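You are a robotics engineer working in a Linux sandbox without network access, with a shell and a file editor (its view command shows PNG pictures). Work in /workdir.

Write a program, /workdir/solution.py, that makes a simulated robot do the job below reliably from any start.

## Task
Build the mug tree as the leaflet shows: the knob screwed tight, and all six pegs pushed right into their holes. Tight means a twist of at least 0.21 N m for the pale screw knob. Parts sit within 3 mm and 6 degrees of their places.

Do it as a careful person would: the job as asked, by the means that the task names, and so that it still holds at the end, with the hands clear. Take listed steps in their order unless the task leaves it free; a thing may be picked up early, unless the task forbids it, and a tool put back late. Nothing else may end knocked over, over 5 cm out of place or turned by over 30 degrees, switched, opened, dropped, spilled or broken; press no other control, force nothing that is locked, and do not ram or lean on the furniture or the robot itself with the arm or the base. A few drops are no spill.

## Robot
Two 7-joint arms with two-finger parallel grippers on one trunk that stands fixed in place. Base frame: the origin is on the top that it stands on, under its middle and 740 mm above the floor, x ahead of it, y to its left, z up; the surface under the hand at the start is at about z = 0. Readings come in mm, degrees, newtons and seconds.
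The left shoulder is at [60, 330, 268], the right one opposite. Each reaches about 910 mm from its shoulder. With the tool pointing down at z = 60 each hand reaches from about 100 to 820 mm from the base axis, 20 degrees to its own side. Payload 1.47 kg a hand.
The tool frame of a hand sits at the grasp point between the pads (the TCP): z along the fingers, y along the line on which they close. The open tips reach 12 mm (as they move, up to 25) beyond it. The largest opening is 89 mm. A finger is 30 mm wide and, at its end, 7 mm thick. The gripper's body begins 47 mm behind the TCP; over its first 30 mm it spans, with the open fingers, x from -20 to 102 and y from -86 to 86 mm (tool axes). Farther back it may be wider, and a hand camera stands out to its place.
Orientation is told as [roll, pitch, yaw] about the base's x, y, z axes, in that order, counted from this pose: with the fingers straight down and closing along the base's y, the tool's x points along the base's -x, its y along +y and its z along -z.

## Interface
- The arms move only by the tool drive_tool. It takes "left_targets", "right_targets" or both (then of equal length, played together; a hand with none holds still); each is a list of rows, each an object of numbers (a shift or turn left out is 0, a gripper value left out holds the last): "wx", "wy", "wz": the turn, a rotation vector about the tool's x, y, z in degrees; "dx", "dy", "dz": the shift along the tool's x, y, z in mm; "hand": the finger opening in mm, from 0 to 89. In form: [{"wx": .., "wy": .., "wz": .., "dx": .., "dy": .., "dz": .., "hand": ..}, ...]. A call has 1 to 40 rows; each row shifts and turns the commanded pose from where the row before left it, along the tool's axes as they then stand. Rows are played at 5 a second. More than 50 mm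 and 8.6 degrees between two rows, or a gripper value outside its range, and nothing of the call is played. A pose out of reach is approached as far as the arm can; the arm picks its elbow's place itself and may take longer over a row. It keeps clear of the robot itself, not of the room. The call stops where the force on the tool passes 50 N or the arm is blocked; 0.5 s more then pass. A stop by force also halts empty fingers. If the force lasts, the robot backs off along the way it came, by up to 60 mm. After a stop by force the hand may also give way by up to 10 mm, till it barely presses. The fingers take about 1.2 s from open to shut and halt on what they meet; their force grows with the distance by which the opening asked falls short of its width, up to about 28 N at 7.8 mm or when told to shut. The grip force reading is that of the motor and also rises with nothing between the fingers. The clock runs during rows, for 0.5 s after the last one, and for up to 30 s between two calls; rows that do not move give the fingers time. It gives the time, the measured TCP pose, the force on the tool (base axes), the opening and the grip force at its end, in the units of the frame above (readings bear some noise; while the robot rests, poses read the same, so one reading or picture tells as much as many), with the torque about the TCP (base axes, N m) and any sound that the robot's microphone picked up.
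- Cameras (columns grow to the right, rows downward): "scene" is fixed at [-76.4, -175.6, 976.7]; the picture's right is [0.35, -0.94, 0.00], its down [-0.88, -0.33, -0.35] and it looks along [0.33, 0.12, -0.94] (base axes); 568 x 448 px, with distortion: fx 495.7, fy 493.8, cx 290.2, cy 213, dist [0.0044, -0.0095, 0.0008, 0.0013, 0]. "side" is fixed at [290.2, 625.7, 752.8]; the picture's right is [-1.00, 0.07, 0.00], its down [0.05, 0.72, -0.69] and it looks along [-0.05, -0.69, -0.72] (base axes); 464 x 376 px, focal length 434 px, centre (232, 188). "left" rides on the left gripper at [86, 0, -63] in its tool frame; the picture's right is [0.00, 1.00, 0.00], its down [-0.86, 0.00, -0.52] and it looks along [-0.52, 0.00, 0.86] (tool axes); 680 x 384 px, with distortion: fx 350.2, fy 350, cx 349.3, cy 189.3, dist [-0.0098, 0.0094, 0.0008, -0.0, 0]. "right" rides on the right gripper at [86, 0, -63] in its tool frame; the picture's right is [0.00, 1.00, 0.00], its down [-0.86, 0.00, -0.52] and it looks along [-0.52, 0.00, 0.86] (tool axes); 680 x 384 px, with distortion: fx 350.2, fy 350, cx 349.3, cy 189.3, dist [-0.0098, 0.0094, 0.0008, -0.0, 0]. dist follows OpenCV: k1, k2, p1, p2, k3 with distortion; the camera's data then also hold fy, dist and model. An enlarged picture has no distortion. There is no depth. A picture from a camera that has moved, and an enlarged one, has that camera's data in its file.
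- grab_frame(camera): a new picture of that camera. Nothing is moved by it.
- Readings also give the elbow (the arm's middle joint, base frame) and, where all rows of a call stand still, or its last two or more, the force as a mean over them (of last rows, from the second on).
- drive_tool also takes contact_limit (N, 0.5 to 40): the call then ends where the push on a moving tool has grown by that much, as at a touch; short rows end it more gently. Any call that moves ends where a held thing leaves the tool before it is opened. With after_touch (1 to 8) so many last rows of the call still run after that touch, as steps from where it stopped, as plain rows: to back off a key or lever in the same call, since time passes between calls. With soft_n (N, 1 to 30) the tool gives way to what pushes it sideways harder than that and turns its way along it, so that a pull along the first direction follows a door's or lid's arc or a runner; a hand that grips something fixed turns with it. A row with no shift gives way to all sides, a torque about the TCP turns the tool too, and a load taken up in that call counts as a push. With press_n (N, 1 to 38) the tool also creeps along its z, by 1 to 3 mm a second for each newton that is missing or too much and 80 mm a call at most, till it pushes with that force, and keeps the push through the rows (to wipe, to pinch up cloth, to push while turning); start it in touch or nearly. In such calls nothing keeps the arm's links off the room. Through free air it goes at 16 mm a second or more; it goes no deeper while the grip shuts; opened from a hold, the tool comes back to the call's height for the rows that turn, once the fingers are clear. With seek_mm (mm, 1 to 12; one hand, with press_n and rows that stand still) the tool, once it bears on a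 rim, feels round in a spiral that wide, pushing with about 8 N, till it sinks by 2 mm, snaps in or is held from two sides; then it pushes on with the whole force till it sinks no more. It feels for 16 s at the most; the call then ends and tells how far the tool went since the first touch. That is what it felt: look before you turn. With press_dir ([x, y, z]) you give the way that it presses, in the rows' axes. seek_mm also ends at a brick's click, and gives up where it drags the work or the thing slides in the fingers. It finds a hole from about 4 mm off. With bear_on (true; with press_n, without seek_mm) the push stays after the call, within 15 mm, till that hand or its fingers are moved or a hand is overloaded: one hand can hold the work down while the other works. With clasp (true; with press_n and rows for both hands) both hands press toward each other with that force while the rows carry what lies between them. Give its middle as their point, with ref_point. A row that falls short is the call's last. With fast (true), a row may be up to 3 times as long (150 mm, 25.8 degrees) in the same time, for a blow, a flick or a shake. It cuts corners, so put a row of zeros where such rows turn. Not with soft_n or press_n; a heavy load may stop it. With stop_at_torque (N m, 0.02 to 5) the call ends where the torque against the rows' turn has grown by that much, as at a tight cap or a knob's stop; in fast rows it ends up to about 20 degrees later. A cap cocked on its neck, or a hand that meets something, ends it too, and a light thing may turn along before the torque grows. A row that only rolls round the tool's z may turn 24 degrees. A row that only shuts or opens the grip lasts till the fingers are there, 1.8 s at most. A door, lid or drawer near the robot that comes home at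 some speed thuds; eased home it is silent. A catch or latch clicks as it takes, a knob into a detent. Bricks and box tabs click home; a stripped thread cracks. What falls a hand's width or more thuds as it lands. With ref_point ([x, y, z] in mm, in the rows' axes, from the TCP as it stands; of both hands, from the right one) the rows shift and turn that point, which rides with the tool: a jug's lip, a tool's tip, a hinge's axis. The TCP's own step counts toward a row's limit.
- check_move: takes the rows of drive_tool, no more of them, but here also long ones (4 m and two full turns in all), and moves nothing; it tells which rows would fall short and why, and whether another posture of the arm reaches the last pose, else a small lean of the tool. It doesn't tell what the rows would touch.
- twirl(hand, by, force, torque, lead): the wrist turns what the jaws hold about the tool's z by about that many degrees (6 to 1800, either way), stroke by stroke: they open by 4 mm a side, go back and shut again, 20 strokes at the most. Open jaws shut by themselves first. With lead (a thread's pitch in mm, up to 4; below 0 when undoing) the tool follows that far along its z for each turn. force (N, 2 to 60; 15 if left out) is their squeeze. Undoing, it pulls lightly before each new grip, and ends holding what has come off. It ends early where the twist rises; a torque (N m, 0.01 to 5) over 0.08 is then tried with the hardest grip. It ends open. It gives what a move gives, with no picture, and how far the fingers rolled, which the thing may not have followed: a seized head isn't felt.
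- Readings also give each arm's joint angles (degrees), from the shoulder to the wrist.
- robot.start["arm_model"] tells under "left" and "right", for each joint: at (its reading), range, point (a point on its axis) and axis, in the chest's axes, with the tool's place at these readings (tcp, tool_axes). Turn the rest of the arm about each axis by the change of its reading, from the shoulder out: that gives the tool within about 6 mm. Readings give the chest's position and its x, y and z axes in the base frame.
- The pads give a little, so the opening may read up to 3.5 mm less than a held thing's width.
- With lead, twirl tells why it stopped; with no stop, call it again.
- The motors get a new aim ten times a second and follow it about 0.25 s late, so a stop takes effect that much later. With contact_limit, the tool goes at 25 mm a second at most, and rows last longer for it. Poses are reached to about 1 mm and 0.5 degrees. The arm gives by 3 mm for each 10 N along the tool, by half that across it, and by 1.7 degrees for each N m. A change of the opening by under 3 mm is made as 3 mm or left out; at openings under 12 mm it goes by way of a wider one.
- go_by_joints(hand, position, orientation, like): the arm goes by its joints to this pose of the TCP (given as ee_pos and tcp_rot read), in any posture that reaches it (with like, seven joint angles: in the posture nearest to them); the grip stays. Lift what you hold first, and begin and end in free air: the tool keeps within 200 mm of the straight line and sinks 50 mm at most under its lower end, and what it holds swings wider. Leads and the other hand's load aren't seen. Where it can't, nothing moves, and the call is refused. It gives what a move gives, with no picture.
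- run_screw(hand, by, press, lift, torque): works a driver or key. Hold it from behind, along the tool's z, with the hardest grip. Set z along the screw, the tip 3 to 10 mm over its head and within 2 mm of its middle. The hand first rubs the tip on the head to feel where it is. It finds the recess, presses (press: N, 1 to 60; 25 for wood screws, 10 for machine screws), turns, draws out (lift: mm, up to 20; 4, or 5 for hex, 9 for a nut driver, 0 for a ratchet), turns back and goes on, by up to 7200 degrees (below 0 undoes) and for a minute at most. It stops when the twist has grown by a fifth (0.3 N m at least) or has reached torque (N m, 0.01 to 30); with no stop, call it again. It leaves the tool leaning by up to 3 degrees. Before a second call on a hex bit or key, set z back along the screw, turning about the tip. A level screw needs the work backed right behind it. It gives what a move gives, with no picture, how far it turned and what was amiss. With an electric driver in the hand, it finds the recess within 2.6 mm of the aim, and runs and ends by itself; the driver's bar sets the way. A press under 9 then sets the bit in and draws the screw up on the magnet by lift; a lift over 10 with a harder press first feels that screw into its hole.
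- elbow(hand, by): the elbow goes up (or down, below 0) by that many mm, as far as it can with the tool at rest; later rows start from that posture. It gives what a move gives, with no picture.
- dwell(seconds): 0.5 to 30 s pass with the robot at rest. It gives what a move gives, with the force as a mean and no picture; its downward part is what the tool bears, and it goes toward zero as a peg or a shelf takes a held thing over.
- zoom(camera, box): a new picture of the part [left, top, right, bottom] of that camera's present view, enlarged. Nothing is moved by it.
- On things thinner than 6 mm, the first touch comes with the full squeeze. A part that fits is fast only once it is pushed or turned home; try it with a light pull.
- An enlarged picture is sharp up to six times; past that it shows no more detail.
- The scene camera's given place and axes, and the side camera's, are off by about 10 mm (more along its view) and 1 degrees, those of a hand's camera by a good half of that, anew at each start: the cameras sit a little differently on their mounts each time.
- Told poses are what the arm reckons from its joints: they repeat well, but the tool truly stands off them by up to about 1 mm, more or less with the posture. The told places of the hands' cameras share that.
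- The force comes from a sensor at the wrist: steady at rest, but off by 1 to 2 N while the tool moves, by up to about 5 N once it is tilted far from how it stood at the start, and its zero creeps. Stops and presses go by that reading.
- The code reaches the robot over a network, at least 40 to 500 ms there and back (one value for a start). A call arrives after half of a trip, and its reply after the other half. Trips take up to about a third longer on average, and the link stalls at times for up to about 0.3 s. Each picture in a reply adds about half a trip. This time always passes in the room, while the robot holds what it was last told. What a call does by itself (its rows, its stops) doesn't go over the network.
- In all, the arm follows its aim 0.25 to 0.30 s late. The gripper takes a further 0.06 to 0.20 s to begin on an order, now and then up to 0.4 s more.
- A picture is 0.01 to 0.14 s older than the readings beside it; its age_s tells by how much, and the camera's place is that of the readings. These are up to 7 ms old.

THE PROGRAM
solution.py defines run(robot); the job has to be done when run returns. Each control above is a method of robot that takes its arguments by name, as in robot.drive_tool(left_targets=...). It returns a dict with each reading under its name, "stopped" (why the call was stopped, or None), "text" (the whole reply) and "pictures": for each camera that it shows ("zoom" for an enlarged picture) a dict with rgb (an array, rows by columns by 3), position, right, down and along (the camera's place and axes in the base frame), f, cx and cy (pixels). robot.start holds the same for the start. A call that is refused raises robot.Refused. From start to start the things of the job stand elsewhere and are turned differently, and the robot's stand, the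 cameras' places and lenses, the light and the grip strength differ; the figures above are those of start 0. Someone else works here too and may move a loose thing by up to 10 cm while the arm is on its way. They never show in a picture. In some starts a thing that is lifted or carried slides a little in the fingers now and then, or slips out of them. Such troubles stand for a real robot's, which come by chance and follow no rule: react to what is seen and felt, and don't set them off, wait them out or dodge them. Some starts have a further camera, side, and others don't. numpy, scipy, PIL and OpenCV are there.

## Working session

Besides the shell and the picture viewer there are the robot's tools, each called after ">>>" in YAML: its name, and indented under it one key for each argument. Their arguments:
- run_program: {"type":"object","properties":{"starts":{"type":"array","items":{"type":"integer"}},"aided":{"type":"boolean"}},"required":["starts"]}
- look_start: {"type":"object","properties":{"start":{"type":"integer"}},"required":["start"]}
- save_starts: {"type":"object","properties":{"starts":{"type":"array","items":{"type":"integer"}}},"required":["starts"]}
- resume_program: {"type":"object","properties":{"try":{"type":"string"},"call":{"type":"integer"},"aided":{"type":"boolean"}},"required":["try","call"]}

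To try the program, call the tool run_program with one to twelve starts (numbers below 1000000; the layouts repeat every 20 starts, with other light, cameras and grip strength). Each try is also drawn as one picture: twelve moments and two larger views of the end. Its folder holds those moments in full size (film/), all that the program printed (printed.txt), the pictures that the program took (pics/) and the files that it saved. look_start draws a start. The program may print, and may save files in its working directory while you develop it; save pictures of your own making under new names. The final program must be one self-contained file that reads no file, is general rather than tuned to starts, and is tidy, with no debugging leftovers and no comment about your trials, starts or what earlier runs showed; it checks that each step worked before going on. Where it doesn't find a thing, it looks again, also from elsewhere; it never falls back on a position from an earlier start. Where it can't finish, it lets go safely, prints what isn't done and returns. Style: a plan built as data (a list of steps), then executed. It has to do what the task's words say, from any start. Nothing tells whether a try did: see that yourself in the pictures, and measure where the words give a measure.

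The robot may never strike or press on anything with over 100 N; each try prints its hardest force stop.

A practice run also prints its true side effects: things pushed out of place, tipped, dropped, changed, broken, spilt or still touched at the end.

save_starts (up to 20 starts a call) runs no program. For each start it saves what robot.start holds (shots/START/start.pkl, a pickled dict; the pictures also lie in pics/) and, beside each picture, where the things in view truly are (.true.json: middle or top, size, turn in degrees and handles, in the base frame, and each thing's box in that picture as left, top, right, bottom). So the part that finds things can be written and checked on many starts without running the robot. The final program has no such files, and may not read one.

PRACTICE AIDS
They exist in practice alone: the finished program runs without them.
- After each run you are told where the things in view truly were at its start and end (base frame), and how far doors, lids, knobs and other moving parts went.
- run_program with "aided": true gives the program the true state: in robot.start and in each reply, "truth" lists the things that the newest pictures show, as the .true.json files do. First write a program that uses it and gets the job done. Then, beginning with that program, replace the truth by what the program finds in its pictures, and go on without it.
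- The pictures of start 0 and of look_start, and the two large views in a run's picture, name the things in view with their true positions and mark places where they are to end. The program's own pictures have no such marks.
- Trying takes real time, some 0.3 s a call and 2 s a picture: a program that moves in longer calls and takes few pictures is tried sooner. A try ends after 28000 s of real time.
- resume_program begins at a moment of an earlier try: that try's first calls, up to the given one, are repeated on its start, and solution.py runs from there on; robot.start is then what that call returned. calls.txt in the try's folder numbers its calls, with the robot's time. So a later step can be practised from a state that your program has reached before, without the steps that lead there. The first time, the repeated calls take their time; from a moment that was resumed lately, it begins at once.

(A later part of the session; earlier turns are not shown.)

```bash
cd /workdir; cat src/20_vision.py
```

```text
# ---------------------------------------------------------------- shapes

def perpendicular(points, tangents, outward, eye):
    """Normals of the planes through the eye and these pieces of edge, pointing outward."""
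    normals = unit(np.cross(tangents, points - eye))
    return normals * np.where(np.sum(normals * outward, -1) < 0, -1, 1)[:, None]


@dataclass
class Edges:
    """Points on edges, with the normals of the planes in which the eye sees them."""
    points: np.ndarray
    normals: np.ndarray

    def __add__(self, other):
        return Edges(np.r_[self.points, other.points], np.r_[self.normals, other.normals])

    def __getitem__(self, which):
        return Edges(self.points[which], self.normals[which])

    def moved(self, T):
        return Edges(apply(T, self.points), self.normals @ T[:3, :3].T)


class Turned:
    """A part turned on a lathe. Its frame is at the middle of its underside, z along its axis."""

    def __init__(self, name, colour, profile, bore=0.0, holes=False):
        self.name, self.colour, self.bore, self.holes = name, colour, bore, holes
        self.profile = np.array(profile, float)
        self.radius, self.height = self.profile.max(0)
        self.middle = UP * self.height / 2

    def rings(self, count=24):
        around = heading(np.linspace(0, 360, count, endpoint=False))
        return self.profile[:, None, :1] * around + self.profile[:, None, 1:] * UP

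    def outline(self, eye):
        """Where the line of sight grazes the part, seen from a point in its frame."""
        closed = np.r_[[[0, self.profile[0, 1]]], self.profile, [[0, self.profile[-1, 1]]]]
        steps = np.diff(closed, axis=0)
        faces = unit(steps[:, ::-1] * [1, -1])
        distance, towards = max(norm(eye[:2]), 1e-6), bearing(eye)
        level = np.sum(faces * (closed[:-1] - [0, eye[2]]), 1)
        spacing = max(1.5, self.radius / 14)
        points, tangents, outward = [], [], []
        for start, step, (out, up), offset in zip(closed, steps, faces, level):
            if abs(offset) < abs(out) * distance:
                count = int(norm(step) / spacing + 0.7)
                r, z = (start + (np.arange(count)[:, None] + 0.5) / max(count, 1) * step).T
                for side in (-1, 1):
                    way = heading(towards + side * np.degrees(np.arccos(offset / (out * distance))))
                    points.append(r[:, None] * way + z[:, None] * UP)
                    tangents.append(np.tile(step[0] * way + step[1] * UP, (count, 1)))
                    outward.append(np.tile(out * way + up * UP, (count, 1)))
        for k, (r, z) in enumerate(self.profile):
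            if steps[k, 0] * steps[k + 1, 1] > steps[k, 1] * steps[k + 1, 0]:
                angles = np.linspace(0, 360, int(2 * np.pi * r / spacing) + 1, endpoint=False)
                facing = faces[k:k + 2, :1] * distance * np.cos(np.radians(angles - towards)) - level[k:k + 2, None]
                ways = heading(angles[facing[0] * facing[1] < 0])
                out, up = faces[k] + faces[k + 1]
                points.append(r * ways + z * UP)
                tangents.append(np.cross(UP, ways))
                outward.append(out * ways + up * UP)
        points, tangents, outward = map(np.concatenate, (points, tangents, outward))
        return Edges(points, perpendicular(points, tangents, outward, eye))

    def marks(self, eye, bore=True, holes=True):
        """The rims of the bore and of the peg holes that face the eye."""
        around = heading(np.arange(0, 360, 15.0))
        rims = []
        if bore and self.bore and abs(unit(eye - self.middle)[2]) > 0.5:
            rims.append(self.bore * around + UP * self.height * (eye[2] > 0))
        for angle in HOLE_BEARINGS if holes and self.holes else ():
            mouth, axis = hole(angle)
            if unit(eye - mouth) @ heading(angle) > 0.25:
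                rims.append(hole_rim(angle, around))
        edges = Edges(np.empty((0, 3)), np.empty((0, 3)))
        for rim in rims:
            edges += Edges(rim, perpendicular(rim, np.roll(rim, 1, 0) - np.roll(rim, -1, 0), rim - rim.mean(0), eye))
        return edges

    def balls(self):
        """Balls that cover the part."""
        radius = min(self.radius, self.height / 2)
        heights = np.linspace(0.8 * radius, self.height - 0.8 * radius, int(self.height / radius / 1.5) + 1)
        return np.array([(0, 0, z, self.radius + 1) for z in heights])

    def tiers(self):
        """Cylinders (radius, bottom, top) that cover the part: one for its wide end, one for what is slender."""
        r, z = self.profile.T
        last = min(np.flatnonzero(r > self.radius / 2)[-1] + 1, len(r) - 1)
        return [(self.radius, z[0], z[last])] + [(r[last:].max(), z[last], self.height)] * int(z[last] < self.height - 5)


def hole(angle):
    """The mouth of a hub's peg hole and its axis, pointing out."""
    return heading(angle) * HUB.radius + UP * HOLE_HEIGHT, heading(angle, HOLE_RISE)


def hole_rim(angle, around):
    """Points where the hole meets the hub's wall, or nearer to or farther from its axis as `around` is scaled."""
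    side, up = around[:, :1] * HOLE_RADIUS, around[:, 1:2] * HOLE_RADIUS
    out = np.sqrt(HUB.radius ** 2 - side ** 2)
    rise = np.radians(HOLE_RISE)
    z = HOLE_HEIGHT + up / np.cos(rise) + (out - HUB.radius) * np.tan(rise)
    return out * heading(angle) + side * heading(angle + 90) + z * UP


HOLE_BEARINGS, HOLE_HEIGHT, HOLE_RISE, HOLE_RADIUS = (0.0, 120.0, 240.0), 30.5, 40.0, 5.1
HUB = Turned("hub", "pale", [(24, 0), (28.4, 4), (29, 7), (29, 41), (28, 44), (23.5, 50)], 4.6, True)
SPACER = Turned("spacer", "red", [(17, 0), (18, 2), (18, 5), (14, 9), (17.5, 20), (17.5, 32), (14, 43), (18, 47),
                                  (18, 50), (17, 52)], 4.6)
COLLAR = Turned("collar", "red", [(13.5, 0), (18.3, 7), (18.3, 13), (13.5, 20)], 4.6)
KNOB = Turned("knob", "pale", [(11.7, 0), (13.1, 1.5), (13, 4.8), (8.5, 11), (12.1, 15), (15.7, 21), (15.7, 30),
                               (14.8, 33), (7.4, 42.4), (2.5, 47.2), (0.5, 48)])
PEG = Turned("peg", "dark", [(5, 0), (5, 27.7), (7.3, 29.7), (7.4, 32.7), (6, 35.6), (7.1, 49), (6.4, 63), (5.4, 79.5),
                             (8.6, 85), (8.5, 90.5), (0.4, 95)])
DISC = Turned("foot", "red", [(80, 0), (80, 11), (72, 18)])
FOOT = Turned("foot", "red", [(80, 0), (80, 11), (72, 18), (58, 21), (32, 24), (22, 30), (14.5, 40), (23.5, 58),
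                              (21.5, 73), (14, 85), (20.5, 94), (20, 98)])
ROD = Turned("rod", "steel", [(4, 98), (4, 279.8), (2.8, 281)])
MALLET_HEAD = Turned("mallet", "brown", [(33, 0), (37, 12), (35, 70), (28, 88)])
MALLET = Turned("mallet", "brown", [(45, 0), (45, 100), (22, 110), (22, 245)])


# ---------------------------------------------------------------- pictures

TONES = np.float32([[1, -1, 0], [0, 1, -1], [1 / 3, 1 / 3, 1 / 3]]).T
TONE_WEIGHTS = np.float32([3.0, 3.0, 1.0])


def soft_step(value, width):
    return 0.5 + 0.5 * np.tanh(value / width / 2)


def finger_blocks(opening):
    """The corners of boxes that cover the fingers and their links, in the tool frame."""
    half, tip = opening / 2, fingertip_reach(opening)
    boxes = [((-15, 15), (half, half + 7.3), (tip - 46, tip)), ((-8, 8), (half, half + 14.5), (tip - 60, tip - 17)),
             ((-20, 20), (half + 4, half + 40), (tip - 62, tip - 38))]
    return [np.array(list(itertools.product(*box))) * [1, side, 1] for box in boxes for side in (-1, 1)]


def told_frame(picture):
    u, _, v = np.linalg.svd(np.c_[picture["right"], picture["down"], picture["along"]])
    return pose(picture["position"], u @ v)


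class View:
    """A picture without its distortion, as tones: log red/green, log green/blue and log brightness."""

    def __init__(self, picture, frame, table=0.0, tool=None, opening=None, in_way=np.empty((0, 4))):
        self.frame, self.table, self.tool, self.opening, self.in_way = frame, table, tool, opening, in_way
        self.focal = np.array([picture["f"], picture.get("fy", picture["f"])])
        self.centre = np.array([picture["cx"], picture["cy"]])
        rgb = np.ascontiguousarray(picture["rgb"])
        if "dist" in picture:
            lens = np.r_[np.c_[np.diag(self.focal), self.centre], [[0, 0, 1]]]
            rgb = cv2.undistort(rgb, lens, np.array(picture["dist"]))
        self.light = cv2.GaussianBlur(rgb.astype(np.float32), (0, 0), 0.7) + 6
        self.tones = np.log(self.light) @ TONES
        self.size = np.array(rgb.shape[1::-1])

    @property
    def eye(self):
        return self.frame[:3, 3]

    def in_tool_frame(self):
        view = copy.copy(self)
        view.frame, view.tool = inverse(self.tool) @ self.frame, np.eye(4)
        view.in_way = np.c_[apply(inverse(self.tool), self.in_way[:, :3]), self.in_way[:, 3]]
        return view

    def depth(self, points):
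        return (points - self.eye) @ self.frame[:3, 2]

    def project(self, points):
        local = (np.asarray(points) - self.eye) @ self.frame[:3, :3]
        return local[..., :2] / np.maximum(local[..., 2:], 1.0) * self.focal + self.centre

    def on_plane(self, pixels, z=0.0):
        rays = np.concatenate([(pixels - self.centre) / self.focal, np.ones(pixels.shape[:-1] + (1,))], -1)
        rays = rays @ self.frame[:3, :3].T
        return self.eye + rays * (z - self.eye[2]) / np.minimum(rays[..., 2:], -1e-6)

    def sample(self, image, pixels):
        """An image's values at any array of pixels; zero outside it."""
        flat = np.clip(pixels.reshape(-1, 2), -9, 9000).astype(np.float32)
        grid = np.resize(flat, (len(flat) // 256 + 1, 256, 2))
        values = cv2.remap(image, grid, None, cv2.INTER_LINEAR)
        return values.reshape((-1,) + image.shape[2:])[:len(flat)].reshape(pixels.shape[:-1] + image.shape[2:])

    def shows(self, points):
        return (self.sample(self.clear, self.project(points)) > 0.9) & (self.depth(points) > 20)

    def paint(self, mask, points, value=1.0):
        """Marks what the convex hull of these points covers."""
        if (self.depth(points) > 3).all():
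            corners = cv2.convexHull(np.clip(self.project(points), -9000, 9000).astype(np.float32))
            cv2.fillConvexPoly(mask, np.round(corners * 8).astype(np.int32), value, shift=3)

    def silhouette(self, shape, frame):
        mask = np.zeros(self.size[::-1], np.float32)
        rings = apply(frame, shape.rings())
        for lower, upper in zip(rings, rings[1:]):
            self.paint(mask, np.r_[lower, upper])
        return mask

    @cached_property
    def clear(self):
        """Where the picture shows the room and not the hand's own fingers or the balls that are in its way."""
        hidden = np.ones(self.size[::-1], np.float32)
        hidden[3:-3, 3:-3] = 0
        for block in finger_blocks(self.opening) if self.tool is not None else ():
            self.paint(hidden, apply(self.tool, block))
        for ball in self.in_way[self.depth(self.in_way[:, :3]) > self.in_way[:, 3]]:
            centre, size = self.project(ball[:3]), 1.1 * ball[3] * self.focal[0] / self.depth(ball[:3])
            cv2.circle(hidden, np.clip(centre, -9000, 9000).astype(int).tolist(), int(size), 1.0, -1)
        return 1 - cv2.dilate(hidden, np.ones((int(self.focal[0] / 120) * 2 + 1,) * 2))

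    @cached_property
    def colours(self):
        """How much each pixel looks like each material."""
        red, yellow, bright = np.moveaxis(self.tones - np.float32(self.table), -1, 0)
        small = cv2.resize(np.clip(bright * 60 + 128, 0, 255).astype(np.uint8), None, fx=0.25, fy=0.25)
        around = (cv2.resize(cv2.medianBlur(small, 31), self.size).astype(np.float32) - 128) / 60
        reddish = soft_step(red - 0.07 - 0.35 * np.maximum(yellow, 0.1), 0.02)
        return {"red": reddish,
                "pale": soft_step(yellow + 0.05 * np.clip(bright, -1, 1) - 0.115, 0.02) * (1 - reddish),
                "dark": soft_step(np.maximum(around, -0.4) - bright - 0.27, 0.05) * soft_step(red + 0.06, 0.02),
                "brown": soft_step(yellow - 0.11, 0.02) * soft_step(0.25 - red, 0.03) * soft_step(-bright, 0.08),
                "paper": soft_step(-red - yellow - 0.12, 0.025) * soft_step(bright, 0.08)}

    def normals(self, edges):
        return unit((edges.normals @ self.frame[:3, :3])[:, :2] / self.focal)

    def contrast(self, edges, offsets):
        """How sharply the tones change at these distances (mm) outward of each edge point."""
        scale = self.focal[0] / self.depth(edges.points)[:, None, None]
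        normals = self.normals(edges)[:, None]
        pixels = self.project(edges.points)[:, None] + normals * offsets[:, None] * scale
        step = np.maximum(1.0, 0.6 * (offsets[1] - offsets[0]) * scale) * normals
        along = np.clip(0.5 * scale, 0.7, 3.0) * normals[..., ::-1] * [1, -1]
        outer, inner = (sum(self.sample(self.light, pixels + k * along + side) for k in (-1, 0, 1)) for side in (step, -step))
        level = cv2.blur(outer + inner, (15, 1)) / 2 + 1e-3
        inside = ((pixels > 3) & (pixels < self.size - 4)).all(-1)
        return norm((outer - inner) / level @ TONES * TONE_WEIGHTS) * inside

    def find_edges(self, edges, reach):
        """The pixel of the sharpest edge within reach (mm) of each point, and how clear it is (0 to 1)."""
        scale = self.focal[0] / self.depth(edges.points)
        reach = max(reach, 2.0 / np.median(scale))
        offsets = np.linspace(-reach, reach, 25)
        contrast = self.contrast(edges, offsets)
        peaks = (contrast[:, 1:-1] >= contrast[:, :-2]) & (contrast[:, 1:-1] >= contrast[:, 2:])
        best = 1 + np.argmax(contrast[:, 1:-1] * peaks * (1 - 0.6 * (offsets[1:-1] / reach) ** 2), 1)
        rows = np.arange(len(best))
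        before, peak, after = (contrast[rows, best + k] for k in (-1, 0, 1))
        fraction = np.clip((after - before) / (2 * (2 * peak - before - after) + 1e-6), -0.5, 0.5)
        distance = (offsets[best] + fraction * (offsets[1] - offsets[0])) * scale
        pixels = self.project(edges.points) + self.normals(edges) * distance[:, None]
        return pixels, np.clip((peak - 0.04) / 0.14, 0, 1) * peaks[rows, best - 1]


# ---------------------------------------------------------------- measuring things

@dataclass(eq=False)
class Thing:
    """A part and its frame."""
    shape: Turned
    frame: np.ndarray

    @property
    def place(self):
        return self.frame[:3, 3]

    @property
    def axis(self):
        return self.frame[:3, 2]

    @property
    def upright(self):
        return abs(self.axis[2]) > 0.9

    @property
    def middle(self):
        return apply(self.frame, self.shape.middle)

    @property
    def yaw(self):
        return bearing(self.frame[:3, 0])

    def moved(self, T):
        return Thing(self.shape, T @ self.frame)

    def balls(self):
        balls = self.shape.balls()
        return np.c_[apply(self.frame, balls[:, :3]), balls[:, 3]]

    def cylinders(self):
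        return [(*self.place[:2], radius, *sorted(self.place[2] + self.axis[2] * np.array(ends)))
                for radius, *ends in self.shape.tiers()]


def visible_edges(view, things, hiding=(), bore=True, holes=True):
    """The edges of these things that no finger and no other thing hides."""
    everything = [*things, *hiding]
    masks = [view.silhouette(thing.shape, thing.frame) for thing in everything]
    found = Edges(np.empty((0, 3)), np.empty((0, 3)))
    for thing, own in zip(things, masks):
        eye = apply(inverse(thing.frame), view.eye)
        outline = thing.shape.outline(eye).moved(thing.frame)
        margin = np.maximum(1.5, 0.4 * view.focal[0] / np.maximum(view.depth(outline.points), 10))[:, None]
        edges = outline[view.sample(own, view.project(outline.points) + margin * view.normals(outline)) < 0.5]
        edges += thing.shape.marks(eye, bore, holes).moved(thing.frame)
        pixels = view.project(edges.points)
        shown = (view.sample(view.clear, pixels) > 0.9) & (view.depth(edges.points) > 20)
        for other, mask in zip(everything, masks):
            if other is not thing:
                covered = view.sample(cv2.dilate(mask, np.ones((5, 5))), pixels) > 0.1
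                shown &= ~(covered & in_front(other, edges.points, view.eye))
        found += edges[shown]
    return found


def in_front(thing, points, eye):
    """Whether the thing, where it covers these points in a picture, is the nearer."""
    start, ends = apply(inverse(thing.frame), eye), apply(inverse(thing.frame), points)
    samples = ends[:, None] + unit(start - ends)[:, None] * np.arange(0.0, 320.0, 3.0)[:, None]
    r, z = thing.shape.profile.T
    inside = norm(samples[..., :2]) < np.interp(samples[..., 2], z, r, left=-9, right=-9) + 1.5
    return inside.any(1)


@dataclass
class Fit:
    """A motion that brings things to where pictures show them, and the share of their edges that then agree."""
    motion: np.ndarray
    agreement: float
    count: int


def fit(views, things, spread, about=None, hiding=(), reach=4.0, **marks):
    """Moves things as one body till their edges meet those in the pictures.

    `spread` tells how far they may be off: shifts along and turns round the axes of the frame `about`.
    """
    def edges_after(motion):
        moved = [thing.moved(motion) for thing in things]
        pairs = [(view, visible_edges(view, moved, hiding, **marks)) for view in views]
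        return [(view, edges) for view, edges in pairs if len(edges.points)]

    about = pose(things[0].middle) if about is None else about
    shift = best_shift(edges_after(np.eye(4)), about[:3, :3], np.array(spread[:3], float), reach)
    return align(edges_after, about, np.array(spread, float), shift, (min(reach, 3.0), 2.0, 1.2, 0.8))


def align(edges_after, about, spread, shift, windows):
    """Seeks each edge within a narrowing window, and each time solves for the motion that meets them best."""
    state, free = np.r_[shift, 0, 0, 0], np.flatnonzero(spread)

    def motion(values):
        return about @ pose(values[:3], rotation(values[3:])) @ inverse(about)

    agreement, count = 0.0, 0
    for window in windows:
        seen = [(view, apply(inverse(motion(state)), edges.points), view.normals(edges), *view.find_edges(edges, window))
                for view, edges in edges_after(motion(state))]
        if not seen:
            break
        clearness = np.concatenate([item[4] for item in seen])
        pixel = np.concatenate([view.depth(apply(motion(state), points)) / view.focal[0] for view, points, *_ in seen])

        def misses(values):
            return pixel * np.concatenate([np.sum((view.project(apply(motion(values), points)) - pixels) * normals, 1)
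                                           for view, points, normals, pixels, _ in seen])

        noise = 0.08 + 0.35 * pixel
        J = np.array([misses(state + 0.01 * np.eye(6)[k]) - misses(state) for k in free]).T / 0.01
        for _ in range(6):
            miss = misses(state)
            weight = 0.25 * clearness / (1 + (miss / (noise + window / 8)) ** 2) ** 2 / noise ** 2
            state[free] -= np.linalg.solve(J.T @ (weight[:, None] * J) + np.diag(spread[free] ** -2.0),
                                           J.T @ (weight * miss) + state[free] / spread[free] ** 2)
        agreement = float(np.mean((np.abs(misses(state)) < 0.3 + pixel) * np.minimum(2 * clearness, 1)))
        count = len(pixel)
    return Fit(motion(state), agreement, count)


def best_shift(seen, axes, spread, reach):
    """The shift, up to reach, that lays the most edge points on edges."""
    steps = np.linspace(-reach, reach, 2 * int(min(reach / 0.7, 12)) + 1)
    grid = np.array(list(itertools.product(*[steps[np.abs(steps) <= 3 * s + 1e-6] for s in spread])))
    votes = -0.5 * np.sum((grid / np.maximum(spread, 1e-6)) ** 2, 1)
    offsets = np.linspace(-1.8 * reach, 1.8 * reach, 2 * len(steps) + 9)
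    for view, edges in seen:
        edges = edges[::len(edges.points) // 120 + 1]
        strength = np.minimum(view.contrast(edges, offsets) / 0.3, 1)
        index = np.round((grid @ axes.T @ edges.normals.T - offsets[0]) / (offsets[1] - offsets[0])).astype(int)
        votes += strength[np.arange(len(strength)), np.clip(index, 0, len(offsets) - 1)].sum(1)
    return grid[np.argmax(votes)]


def finger_edges(opening, eye):
    """The outline of the fingers in the tool frame."""
    pieces = [((15.3, 6.9, -4), (15.3, 6.9, -14), (0, 1, 0), 8), ((15.3, 3.3, -0.8), (15.3, 5.5, -0.8), (0, 0, 1), 4),
              ((7.4, 13.8, -23), (7.4, 13.8, -33), (0, 1, 0), 8)]
    if opening > 45:
        pieces += [((9, 0, 0.2), (-9, 0, 0.2), (0, -1, 1), 10), ((-14.8, 0, -7), (-14.8, 0, -34), (-1, -1, 0), 16)]
    corner = np.array([0, opening / 2, fingertip_reach(opening)])
    rows = np.array([(point + corner, np.subtract(end, start), outward) for start, end, outward, count in pieces
                     for point in np.linspace(start, end, count)])
    points, tangents, outward = np.concatenate([rows, rows * [1, -1, 1]]).transpose(1, 0, 2)
    return Edges(points, perpendicular(points, tangents, outward, eye))


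def camera_mount(views):
    """A hand camera's true frame in the tool frame, from where it sees the fingers at several openings."""
    views = [view.in_tool_frame() for view in views]
    told = views[0].frame
    sideways = np.arange(-21, 21.1, 1.2)
    shifts = np.array(list(itertools.product(sideways, sideways, np.arange(-35, 35.1, 2.5))))
    votes = 0
    for view in views:
        edges = finger_edges(view.opening, view.eye)[::2]
        pixels, step = view.project(edges.points + (shifts @ CAMERA_AXES.T)[:, None]), 3 * view.normals(edges)
        bright = np.ascontiguousarray(view.tones[..., 2])
        votes += np.clip(view.sample(bright, pixels + step) - view.sample(bright, pixels - step), -0.5, 0.5).sum(1)

    def edges_after(motion):
        return [(view, finger_edges(view.opening, apply(inverse(motion), view.eye)).moved(motion)) for view in views]

    found = align(edges_after, told, np.array([6, 6, 12, 0.5, 0.5, 0.5]), shifts[np.argmax(votes)], (2, 1.2, 0.8, 0.6))
    return inverse(found.motion) @ told, found.agreement
```

```bash
cd /workdir; cat src/25_find.py src/30_room.py
```

```text
# ---------------------------------------------------------------- finding things

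WORK_AREA = ((-90.0, -620.0), (720.0, 600.0))
BLOCK_TOP, SOCKET_FLOOR, SOCKET_PITCH = 28.0, 8.0, 48.0
LEAFLET_WIDTH, LEAFLET_HEIGHT, LEAFLET_RUN, LEAFLET_DEPTH = 420.0, 265.0, 134.0, 193.0
LEAFLET_FACE = np.array([(run, side * LEAFLET_WIDTH / 2, z) for side in (-1, 1)
                         for run, z in ((0, 0), (LEAFLET_RUN, LEAFLET_HEIGHT))])


def grid(low, high, step):
    return np.array(list(itertools.product(*[np.arange(a, b + 1e-6, step) for a, b in zip(low, high)], [0.0])))


def table_tones(views):
    """The usual tones of the table in front of the robot, if these views of one camera show enough of it."""
    places = grid((120, -340), (460, 400), 10)
    tones = np.concatenate([view.sample(view.tones, view.project(places))[view.shows(places)] for view in views])
    return np.median(tones, 0) if len(tones) > 100 else None


def likeness(view, shape, R, places, floor=0.0):
    """How well a picture shows the shape, turned by R, at each place (0 to 1), and how much of it is in sight.

    What is less than `floor` up the shape's axis is taken as hidden.
    """
    profile = shape.profile[shape.profile[:, 1] >= floor]
    middle = places + R @ shape.middle
    sight = unit(middle - view.eye)
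    side = unit(np.cross(sight, R[:, 2]))
    ways = heading(np.arange(0, 360, 22.5))
    ways = ways[:, :1] * side[:, None] + ways[:, 1:2] * np.cross(sight, side)[:, None]
    local = ways @ R
    r, z = np.moveaxis(profile[np.argmax(np.stack([norm(local[..., :2]), local[..., 2]], -1) @ profile.T, -1)], -1, 0)
    rim = (r[..., None] * unit(local * [1, 1, 0]) + z[..., None] * UP) @ R.T + places[:, None]
    heights = np.tile(np.linspace(profile[0, 1], shape.height, 6)[1:-1], 2)
    flanks = side[:, None] * np.repeat([1, -1], 4)[:, None]
    spine = places[:, None] + heights[:, None] * R[:, 2]
    rim = np.concatenate([rim, spine + flanks * np.interp(heights, *profile.T[::-1])[:, None]], 1)
    core = np.concatenate([0.5 * (rim[:, :16] + middle[:, None]), spine], 1)
    step = np.concatenate([ways, flanks], 1) * max(3.0, shape.radius / 14)
    inner, outer, core = view.project(rim - step), view.project(rim + step), view.project(core)
    weight = np.ones(rim.shape[:2])
    weight[:, 16:] = np.clip(shape.height * norm(np.cross(sight, R[:, 2])) / shape.radius / 2 - 0.7, 0, 2)[:, None]
    shown = view.sample(view.clear, inner) * view.sample(view.clear, outer) * weight
    own = view.colours[shape.colour]
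    score = view.sample(own, inner) * (0.4 + 0.6 * view.sample(own, core)) * (1 - view.sample(own, outer))
    return (score * shown).sum(1) / (shown.sum(1) + 1e-6), shown.sum(1) / weight.sum(1)


def standing(shape):
    """The frame of the shape as it stands over the origin; pegs stand in the sockets of their block."""
    return pose(UP * SOCKET_FLOOR * (shape is PEG))


def lying(shape, yaw):
    """The frame of the shape as it lies with its middle over the origin."""
    return pose_with(shape.middle, UP * min(shape.radius, 7.8 if shape is PEG else 99), swing(UP, heading(yaw)))


def evidence(views, shape, frame, places):
    """How well all the pictures agree that the shape rests like this at each place."""
    floor = BLOCK_TOP - SOCKET_FLOOR if shape is PEG and frame[2, 2] > 0.9 else 0.0
    scores, shown = np.array([likeness(view, shape, frame[:3, :3], places + frame[:3, 3], floor)
                              for view in views]).transpose(1, 0, 2)
    weights = np.clip(2 * shown - 0.6, 0, 1)
    return (scores * weights).sum(0) / (weights.sum(0) + 0.12), weights.sum(0)


def presence(view, thing):
    """How much of the thing's own colour a view shows on its axis."""
    spine = apply(thing.frame, UP * np.linspace(0.3, 0.9, 7)[:, None] * thing.shape.height)
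    spine = spine[view.shows(spine)]
    return view.sample(view.colours[thing.shape.colour], view.project(spine)).mean() if len(spine) else 0.0


def candidates(views, shape, frames, places, most):
    """The places and ways of resting at which the shape shows best, as pairs of score and thing."""
    middles = places + apply(frames[0], shape.middle)
    hits = sum(view.sample(view.colours[shape.colour] * view.clear, view.project(middles)) for view in views)
    places = places[hits > 0.4 * np.maximum(sum(view.shows(middles) for view in views), 1)]
    if not len(places):
        return []
    scores = np.array([evidence(views, shape, frame, places)[0] for frame in frames])
    best, found = scores.max(0), []
    while len(found) < most and best.max() > 0.2:
        k = np.argmax(best)
        found.append((best[k], Thing(shape, shifted(frames[np.argmax(scores[:, k])], places[k]))))
        best[norm(places - places[k]) < max(1.5 * shape.radius, 22)] = 0
    return found


def settle(views, thing, reach=4.0, hiding=()):
    """The thing where its edges show it to rest, and how well they agree."""
    spread = (reach, reach, 0, 0, 0, 0) if thing.upright else (reach, reach, 0, 0, 0, 8)
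    found = fit(views, [thing], spread, hiding=[*hiding, *socket(thing)], reach=reach, holes=False)
    return thing.moved(found.motion), found.agreement


def socket(thing):
    """The wood that hides the lower end of a peg that stands in its block."""
    stands = thing.shape is PEG and thing.upright
    return [Thing(Turned("block", "pale", [(12, 0), (12, BLOCK_TOP - SOCKET_FLOOR)]), thing.frame)] if stands else []


def find_parts(views, wanted, places, may_lie):
    """As many of each shape as are wanted and can be seen, each blot of colour taken for one thing only."""
    rated = []
    for shape, count in wanted.items():
        ways = [[standing(shape)]]
        if shape in may_lie:
            ways.append([lying(shape, yaw) for yaw in range(0, 360, 10 if shape is PEG else 20)])
        for frames in ways:
            for score, thing in candidates(views, shape, frames, places, count + 2):
                thing, agreement = settle(views, thing)
                rated.append((0.6 * score + 0.4 * agreement, thing))
    in_block = [thing for _, thing in rated if socket(thing)]
    for k, (score, thing) in enumerate(rated):
        if thing in in_block:
            neighbours = sum(abs(norm(thing.place - other.place) - SOCKET_PITCH) < 4 for other in in_block)
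            rated[k] = score + 0.1 * min(neighbours, 2), thing
    found = []
    for score, thing in sorted(rated, key=lambda pair: -pair[0]):
        alone = all(norm((thing.middle - other.middle)[:2]) > thing.shape.radius + other.shape.radius for other in found)
        if score > 0.42 and alone and sum(other.shape is thing.shape for other in found) < wanted[thing.shape]:
            found.append(thing)
    return found


def find_foot(views):
    rated = []
    for score, disc in candidates(views, DISC, [np.eye(4)], grid(*WORK_AREA, 7), 3):
        foot, agreement = settle(views, Thing(FOOT, disc.frame), 7.0)
        rated.append((score + agreement, foot))
    score, foot = max(rated, key=lambda pair: pair[0], default=(0, None))
    return foot if score > 0.7 else None


def find_mallet(views, places):
    rated = candidates(views, MALLET_HEAD, [np.eye(4)], places, 1)
    return [Thing(MALLET, head.frame) for score, head in rated if score > 0.35]


def find_leaflet(views):
    """The frame of the leaflet's stand: at the middle of its front edge, x pointing away from the reader."""
    slope = unit([LEAFLET_RUN, 0, LEAFLET_HEIGHT])
    half = np.array([LEAFLET_WIDTH, np.hypot(LEAFLET_RUN, LEAFLET_HEIGHT)]) / 2
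    border = np.array([point for s in np.linspace(-0.85, 0.85, 5) for end in (-1, 1) for point in ((s, end), (end, s))])
    papers = [cv2.morphologyEx(view.colours["paper"], cv2.MORPH_CLOSE, np.ones((9, 9))) for view in views]
    trials = [(yaw, grid((300, -200), (850, 750), 25)) for yaw in range(-75, 76, 7)]
    for margin in (25.0, 9.0):
        rated = []
        for yaw, places in trials:
            flat = [border * half + np.where(np.abs(border) == 1, border, 0) * way * margin for way in (-1, 1)]
            inner, outer = ((points[:, :1] * [0, 1, 0] + (points[:, 1:] + half[1]) * slope) @ rotation(UP * yaw).T
                            + places[:, None] for points in flat)
            votes = 0
            for view, paper in zip(views, papers):
                a, b = view.project(inner), view.project(outer)
                votes += (view.sample(view.clear, a) * view.sample(view.clear, b)
                          * (view.sample(paper, a) * (1 - view.sample(paper, b)) - 0.3)).sum(1)
            rated.append((votes.max(), yaw, places[np.argmax(votes)]))
        votes, yaw, place = max(rated, key=lambda item: item[0])
        trials = [(yaw + turn, grid(place[:2] - 35, place[:2] + 35, 5)) for turn in range(-10, 11, 2)]
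    return pose(place, rotation(UP * yaw)) if votes > 4 else None


def find_wall(views):
    """The brick wall behind the table, as the level unit vector toward it and its distance; or None."""
    points, votes = [], []
    for view in views:
        pixels = grid((4, 4), view.size - 5, 5)[:, :2]
        floor = view.on_plane(pixels)
        vote = np.minimum(view.sample(cv2.blur(view.colours["red"], (17, 17)), pixels), 0.7) - 0.35
        points.append(floor)
        votes.append(vote * view.sample(view.clear, pixels) * (norm(floor - view.eye) < 3000))
    points, votes = np.concatenate(points), np.concatenate(votes)
    rated = []
    for way in heading(np.arange(-90, 91, 2.0)):
        beyond = np.cumsum(np.histogram(np.minimum(points @ way, 1499), 240, (300, 1500), weights=votes)[0][::-1])[::-1]
        rated.append((beyond.max(), way, 300 + 5.0 * np.argmax(beyond)))
    votes, way, distance = max(rated, key=lambda item: item[0])
    return (way, distance) if votes > 12 else None


def hole_yaw(views, hub, guess=None):
    """The hub turned so that its holes lie on the dark spots that the pictures show, and how dark those are."""
    turns = np.arange(-60, 60, 2.0) if guess is None else np.arange(-guess, guess + 1, 1.0)
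    angles = (turns[:, None] + HOLE_BEARINGS).ravel()
    around = heading(np.arange(0, 360, 45.0))
    inner, outer = (apply(hub.frame, [hole_rim(angle, around * scale) for angle in angles]) for scale in (0.5, 1.6))
    votes = 0
    for view in views:
        bright = np.ascontiguousarray(view.tones[..., 2])
        a, b = view.project(inner), view.project(outer)
        facing = np.sum(unit(view.eye - inner.mean(1)) * (heading(angles) @ hub.frame[:3, :3].T), 1)
        darker = np.clip(view.sample(bright, b) - view.sample(bright, a), -0.5, 0.7) * view.sample(view.clear, b)
        votes += ((np.median(darker, 1) + darker.mean(1)) / 2 * np.clip(5 * facing - 0.5, 0, 1)).reshape(-1, 3).sum(1)
    return Thing(HUB, hub.frame @ pose(np.zeros(3), rotation(UP * turns[np.argmax(votes)]))), votes.max()


def measure_holes(view, hub, guess, hiding=()):
    """The hub, whose place is known, turned exactly as the rims of its holes show."""
    hub, _ = hole_yaw([view], hub, guess)
    return hub.moved(fit([view], [hub], (0.5, 0.5, 0.5, 0, 0, 2), hub.frame, hiding, 1.5).motion)


# ---------------------------------------------------------------- routes

TRUNK = [(0, 0, 54, 0, 115), (45, 0, 42, 70, 115), (-75, 0, 45, 70, 115), (-25, 0, 40, 100, 250),
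         (-65, 0, 42, 250, 400), (-110, 0, 45, 400, 560), (-150, 0, 45, 560, 720)]
CRUISE_HEIGHTS = (0.0, 210.0, 330.0, 410.0)
NEEDED_GAP, AMPLE_GAP = 4.0, 28.0


@dataclass
class Obstacles:
    """Upright cylinders (x, y, radius, bottom, top), balls, the leaflet's frame and the wall."""
    cylinders: list = field(default_factory=list)
    balls: list = field(default_factory=list)
    leaflet: np.ndarray = None
    wall: tuple = None

    def gap(self, balls):
        """How far each of these balls is from the nearest obstacle."""
        x, y, z, radius = np.moveaxis(balls.astype(np.float32), -1, 0)
        gap = z + np.float32(NEEDED_GAP - 1)
        gap = np.where(gap - radius > NEEDED_GAP + 6, 3 * gap - 2 * (radius + NEEDED_GAP + 6), gap)
        for cx, cy, r, bottom, top in np.float32(self.cylinders):
            out, over = np.hypot(x - cx, y - cy) - r, np.maximum(z - top, bottom - z)
            gap = np.minimum(gap, np.hypot(np.maximum(out, 0), np.maximum(over, 0))
                             + np.minimum(np.maximum(out, over), 0))
        for cx, cy, cz, r in np.float32(self.balls):
            gap = np.minimum(gap, np.sqrt((x - cx) ** 2 + (y - cy) ** 2 + (z - cz) ** 2) - r)
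        if self.leaflet is not None:
            depth, side, _ = np.moveaxis(apply(inverse(self.leaflet), balls[..., :3]), -1, 0)
            face = unit([-LEAFLET_HEIGHT, LEAFLET_RUN]) @ [depth.ravel(), z.ravel()]
            stand = np.max([face.reshape(z.shape), z - LEAFLET_HEIGHT, np.abs(side) - LEAFLET_WIDTH / 2], 0)
            gap = np.minimum(gap, np.minimum(stand - 4, LEAFLET_DEPTH + 10 - depth))
        if self.wall is not None:
            gap = np.minimum(gap, self.wall[1] - 15 - balls[..., :3] @ self.wall[0])
        return gap - radius


def arc(start, goal, centre, long_way, count):
    """Poses that swing about the shoulder from start to goal, the tool turning one way round or the other."""
    s = np.arange(1, count + 1) / count
    a, b = start[:3, 3] - centre, goal[:3, 3] - centre
    radius = norm(a[:2]) + s * (norm(b[:2]) - norm(a[:2]))
    path = np.tile(np.eye(4), (count, 1, 1))
    path[:, :3, 3] = centre + radius[:, None] * heading(bearing(a) + s * wrap(bearing(b) - bearing(a)))
    path[:, 2, 3] = start[2, 3] + s * (goal[2, 3] - start[2, 3])
    quaternion = Rotation.from_matrix(goal[:3, :3] @ start[:3, :3].T).as_quat()
    twist = wrap(2 * np.degrees(np.arctan2(quaternion[2], quaternion[3])))
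    rest = rotation_vector(rotation(-UP * twist) @ goal[:3, :3] @ start[:3, :3].T)
    twist -= 360 * np.sign(twist) * long_way
    path[:, :3, :3] = rotation(s[:, None] * UP * twist) @ rotation(s[:, None] * rest) @ start[:3, :3]
    return path


@dataclass
class Choices:
    """Manoeuvres (poses joined by straight moves) of which any one will do, and the things they may come close to."""
    manoeuvres: list
    close_to: list = ()
    costs: list = None


@dataclass
class Route:
    """A way to the first pose of a manoeuvre, the room along it, and the posture in which the manoeuvre ends."""
    choice: int
    path: np.ndarray
    gaps: np.ndarray
    work: np.ndarray
    joints: np.ndarray
    cost: float


class Planner:
    """Tries manoeuvres in thought, for reach and for room."""

    def __init__(self, arm, bench, opening=None, load=None, start=None):
        self.arm, self.linkage, self.bench = arm, arm.linkage, bench
        self.start, self.joints = start or (arm.aim, arm.joints)
        self.bare = hand_balls(arm.opening if opening is None else opening)
        self.loaded = np.r_[self.bare, load.balls()] if load else self.bare

    def gaps(self, balls, paths, postures, obstacles):
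        """The room that is left to the arm and to these balls of its hand, at each pose of each path."""
        hand = np.einsum("nkij,sj->nksi", paths[..., :3, :3], balls[:, :3]) + paths[..., None, :3, 3]
        hand = np.concatenate([hand, np.broadcast_to(balls[:, 3:], hand.shape[:-1] + (1,))], -1)
        links = self.linkage.balls(postures.reshape(-1, 7)).reshape(paths.shape[:2] + (9, 4))
        gap = obstacles.gap(np.concatenate([hand, links[:, :, :6]], 2)).min(-1)
        base = Obstacles([(*self.linkage.shoulder[:2], 58.0, 0.0, 200.0)]).gap(hand).min(-1)
        apart = norm(hand[:, :, :6, None, :3] - links[:, :, None, 6:, :3])
        own = (apart - hand[:, :, :6, None, 3] - links[:, :, None, 6:, 3]).min((-1, -2))
        return np.minimum(np.minimum(gap, base), own + 8)

    def slack(self, postures):
        return np.minimum(postures - self.linkage.low, self.linkage.high - postures).min(-1)

    def routes(self, choices, alone=False, away=()):
        """Routes that work, the best first; if need be, as if the arm were `alone` and some things `away`."""
        mover = None if alone else self.arm
        obstacles, near = (self.bench.obstacles(mover, [*away, *more]) for more in ((), choices.close_to))
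        ways, works, picks = [], [], []
        for choice, poses in enumerate(choices.manoeuvres):
            work = np.concatenate([poses[0][None]] + [line(a, b, 6) for a, b in zip(poses, poses[1:])])
            floor = -1.0
            for height in CRUISE_HEIGHTS:
                over = [shifted(T, UP * max(0.0, height - T[2, 3])) for T in (self.start, poses[0])]
                if over[0][2, 3] + over[1][2, 3] < floor + 30:
                    continue
                floor = over[0][2, 3] + over[1][2, 3]
                for long_way in (False, True):
                    swing_round = arc(over[0], over[1], self.linkage.shoulder, long_way, 22)
                    if lengths(over[0], swing_round)[1].sum() < 325:
                        ways.append(np.concatenate([line(self.start, over[0], 6), swing_round,
                                                    line(over[1], poses[0], 7)]))
                        works.append(work)
                        picks.append(choice)
        if not ways:
            return []
        ways, works = np.array(ways), np.array(works)
        count = ways.shape[1]
        postures, short = self.linkage.follow(self.joints, np.concatenate([ways, works], 1))
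        slack = self.slack(postures)
        jerk = np.abs(np.diff(postures, axis=1)).max((1, 2))
        least_slack = min(2.0, self.slack(self.joints) - 0.5)
        good = np.flatnonzero((short.max(1) < 2.5) & (slack[:, :count].min(1) > least_slack)
                              & (slack[:, count:].min(1) > 4) & (jerk < 32))
        if not len(good):
            return []
        on_way = self.gaps(self.loaded, ways[good], postures[good, :count], obstacles)
        at_work = self.gaps(self.bare, works[good], postures[good, count:], near).min(1)
        here = self.gaps(self.loaded, self.start[None, None], self.joints[None, None], obstacles)[0, 0]
        found = []
        for k, gaps, work_gap in zip(good, on_way, at_work):
            shifts, turns = lengths(self.start, ways[k])
            run = np.cumsum(shifts + 2 * turns)
            wanted = np.minimum(min(here - 2, NEEDED_GAP) + run / 8, NEEDED_GAP + (run[-1] - run) / 8)
            if work_gap < NEEDED_GAP or (gaps < np.minimum(wanted, 20)).any():
                continue
            cost = np.maximum(shifts / ROW_SHIFT, turns / ROW_TURN).sum() / 5 + 0.4 * max(0, AMPLE_GAP - work_gap)
            cost += 0.15 * max(0, 30 - slack[k, count:].min()) + 0.1 * max(0, jerk[k] - 15)
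            cost += 0.05 * max(0, 35 - postures[k, count:, 3].min()) + 0.03 * max(0, abs(postures[k, -1, 2]) - 45)
            cost += 0 if choices.costs is None else choices.costs[picks[k]]
            found.append(Route(picks[k], ways[k], gaps, works[k], postures[k, -1], float(cost)))
        return sorted(found, key=lambda route: route.cost)
```

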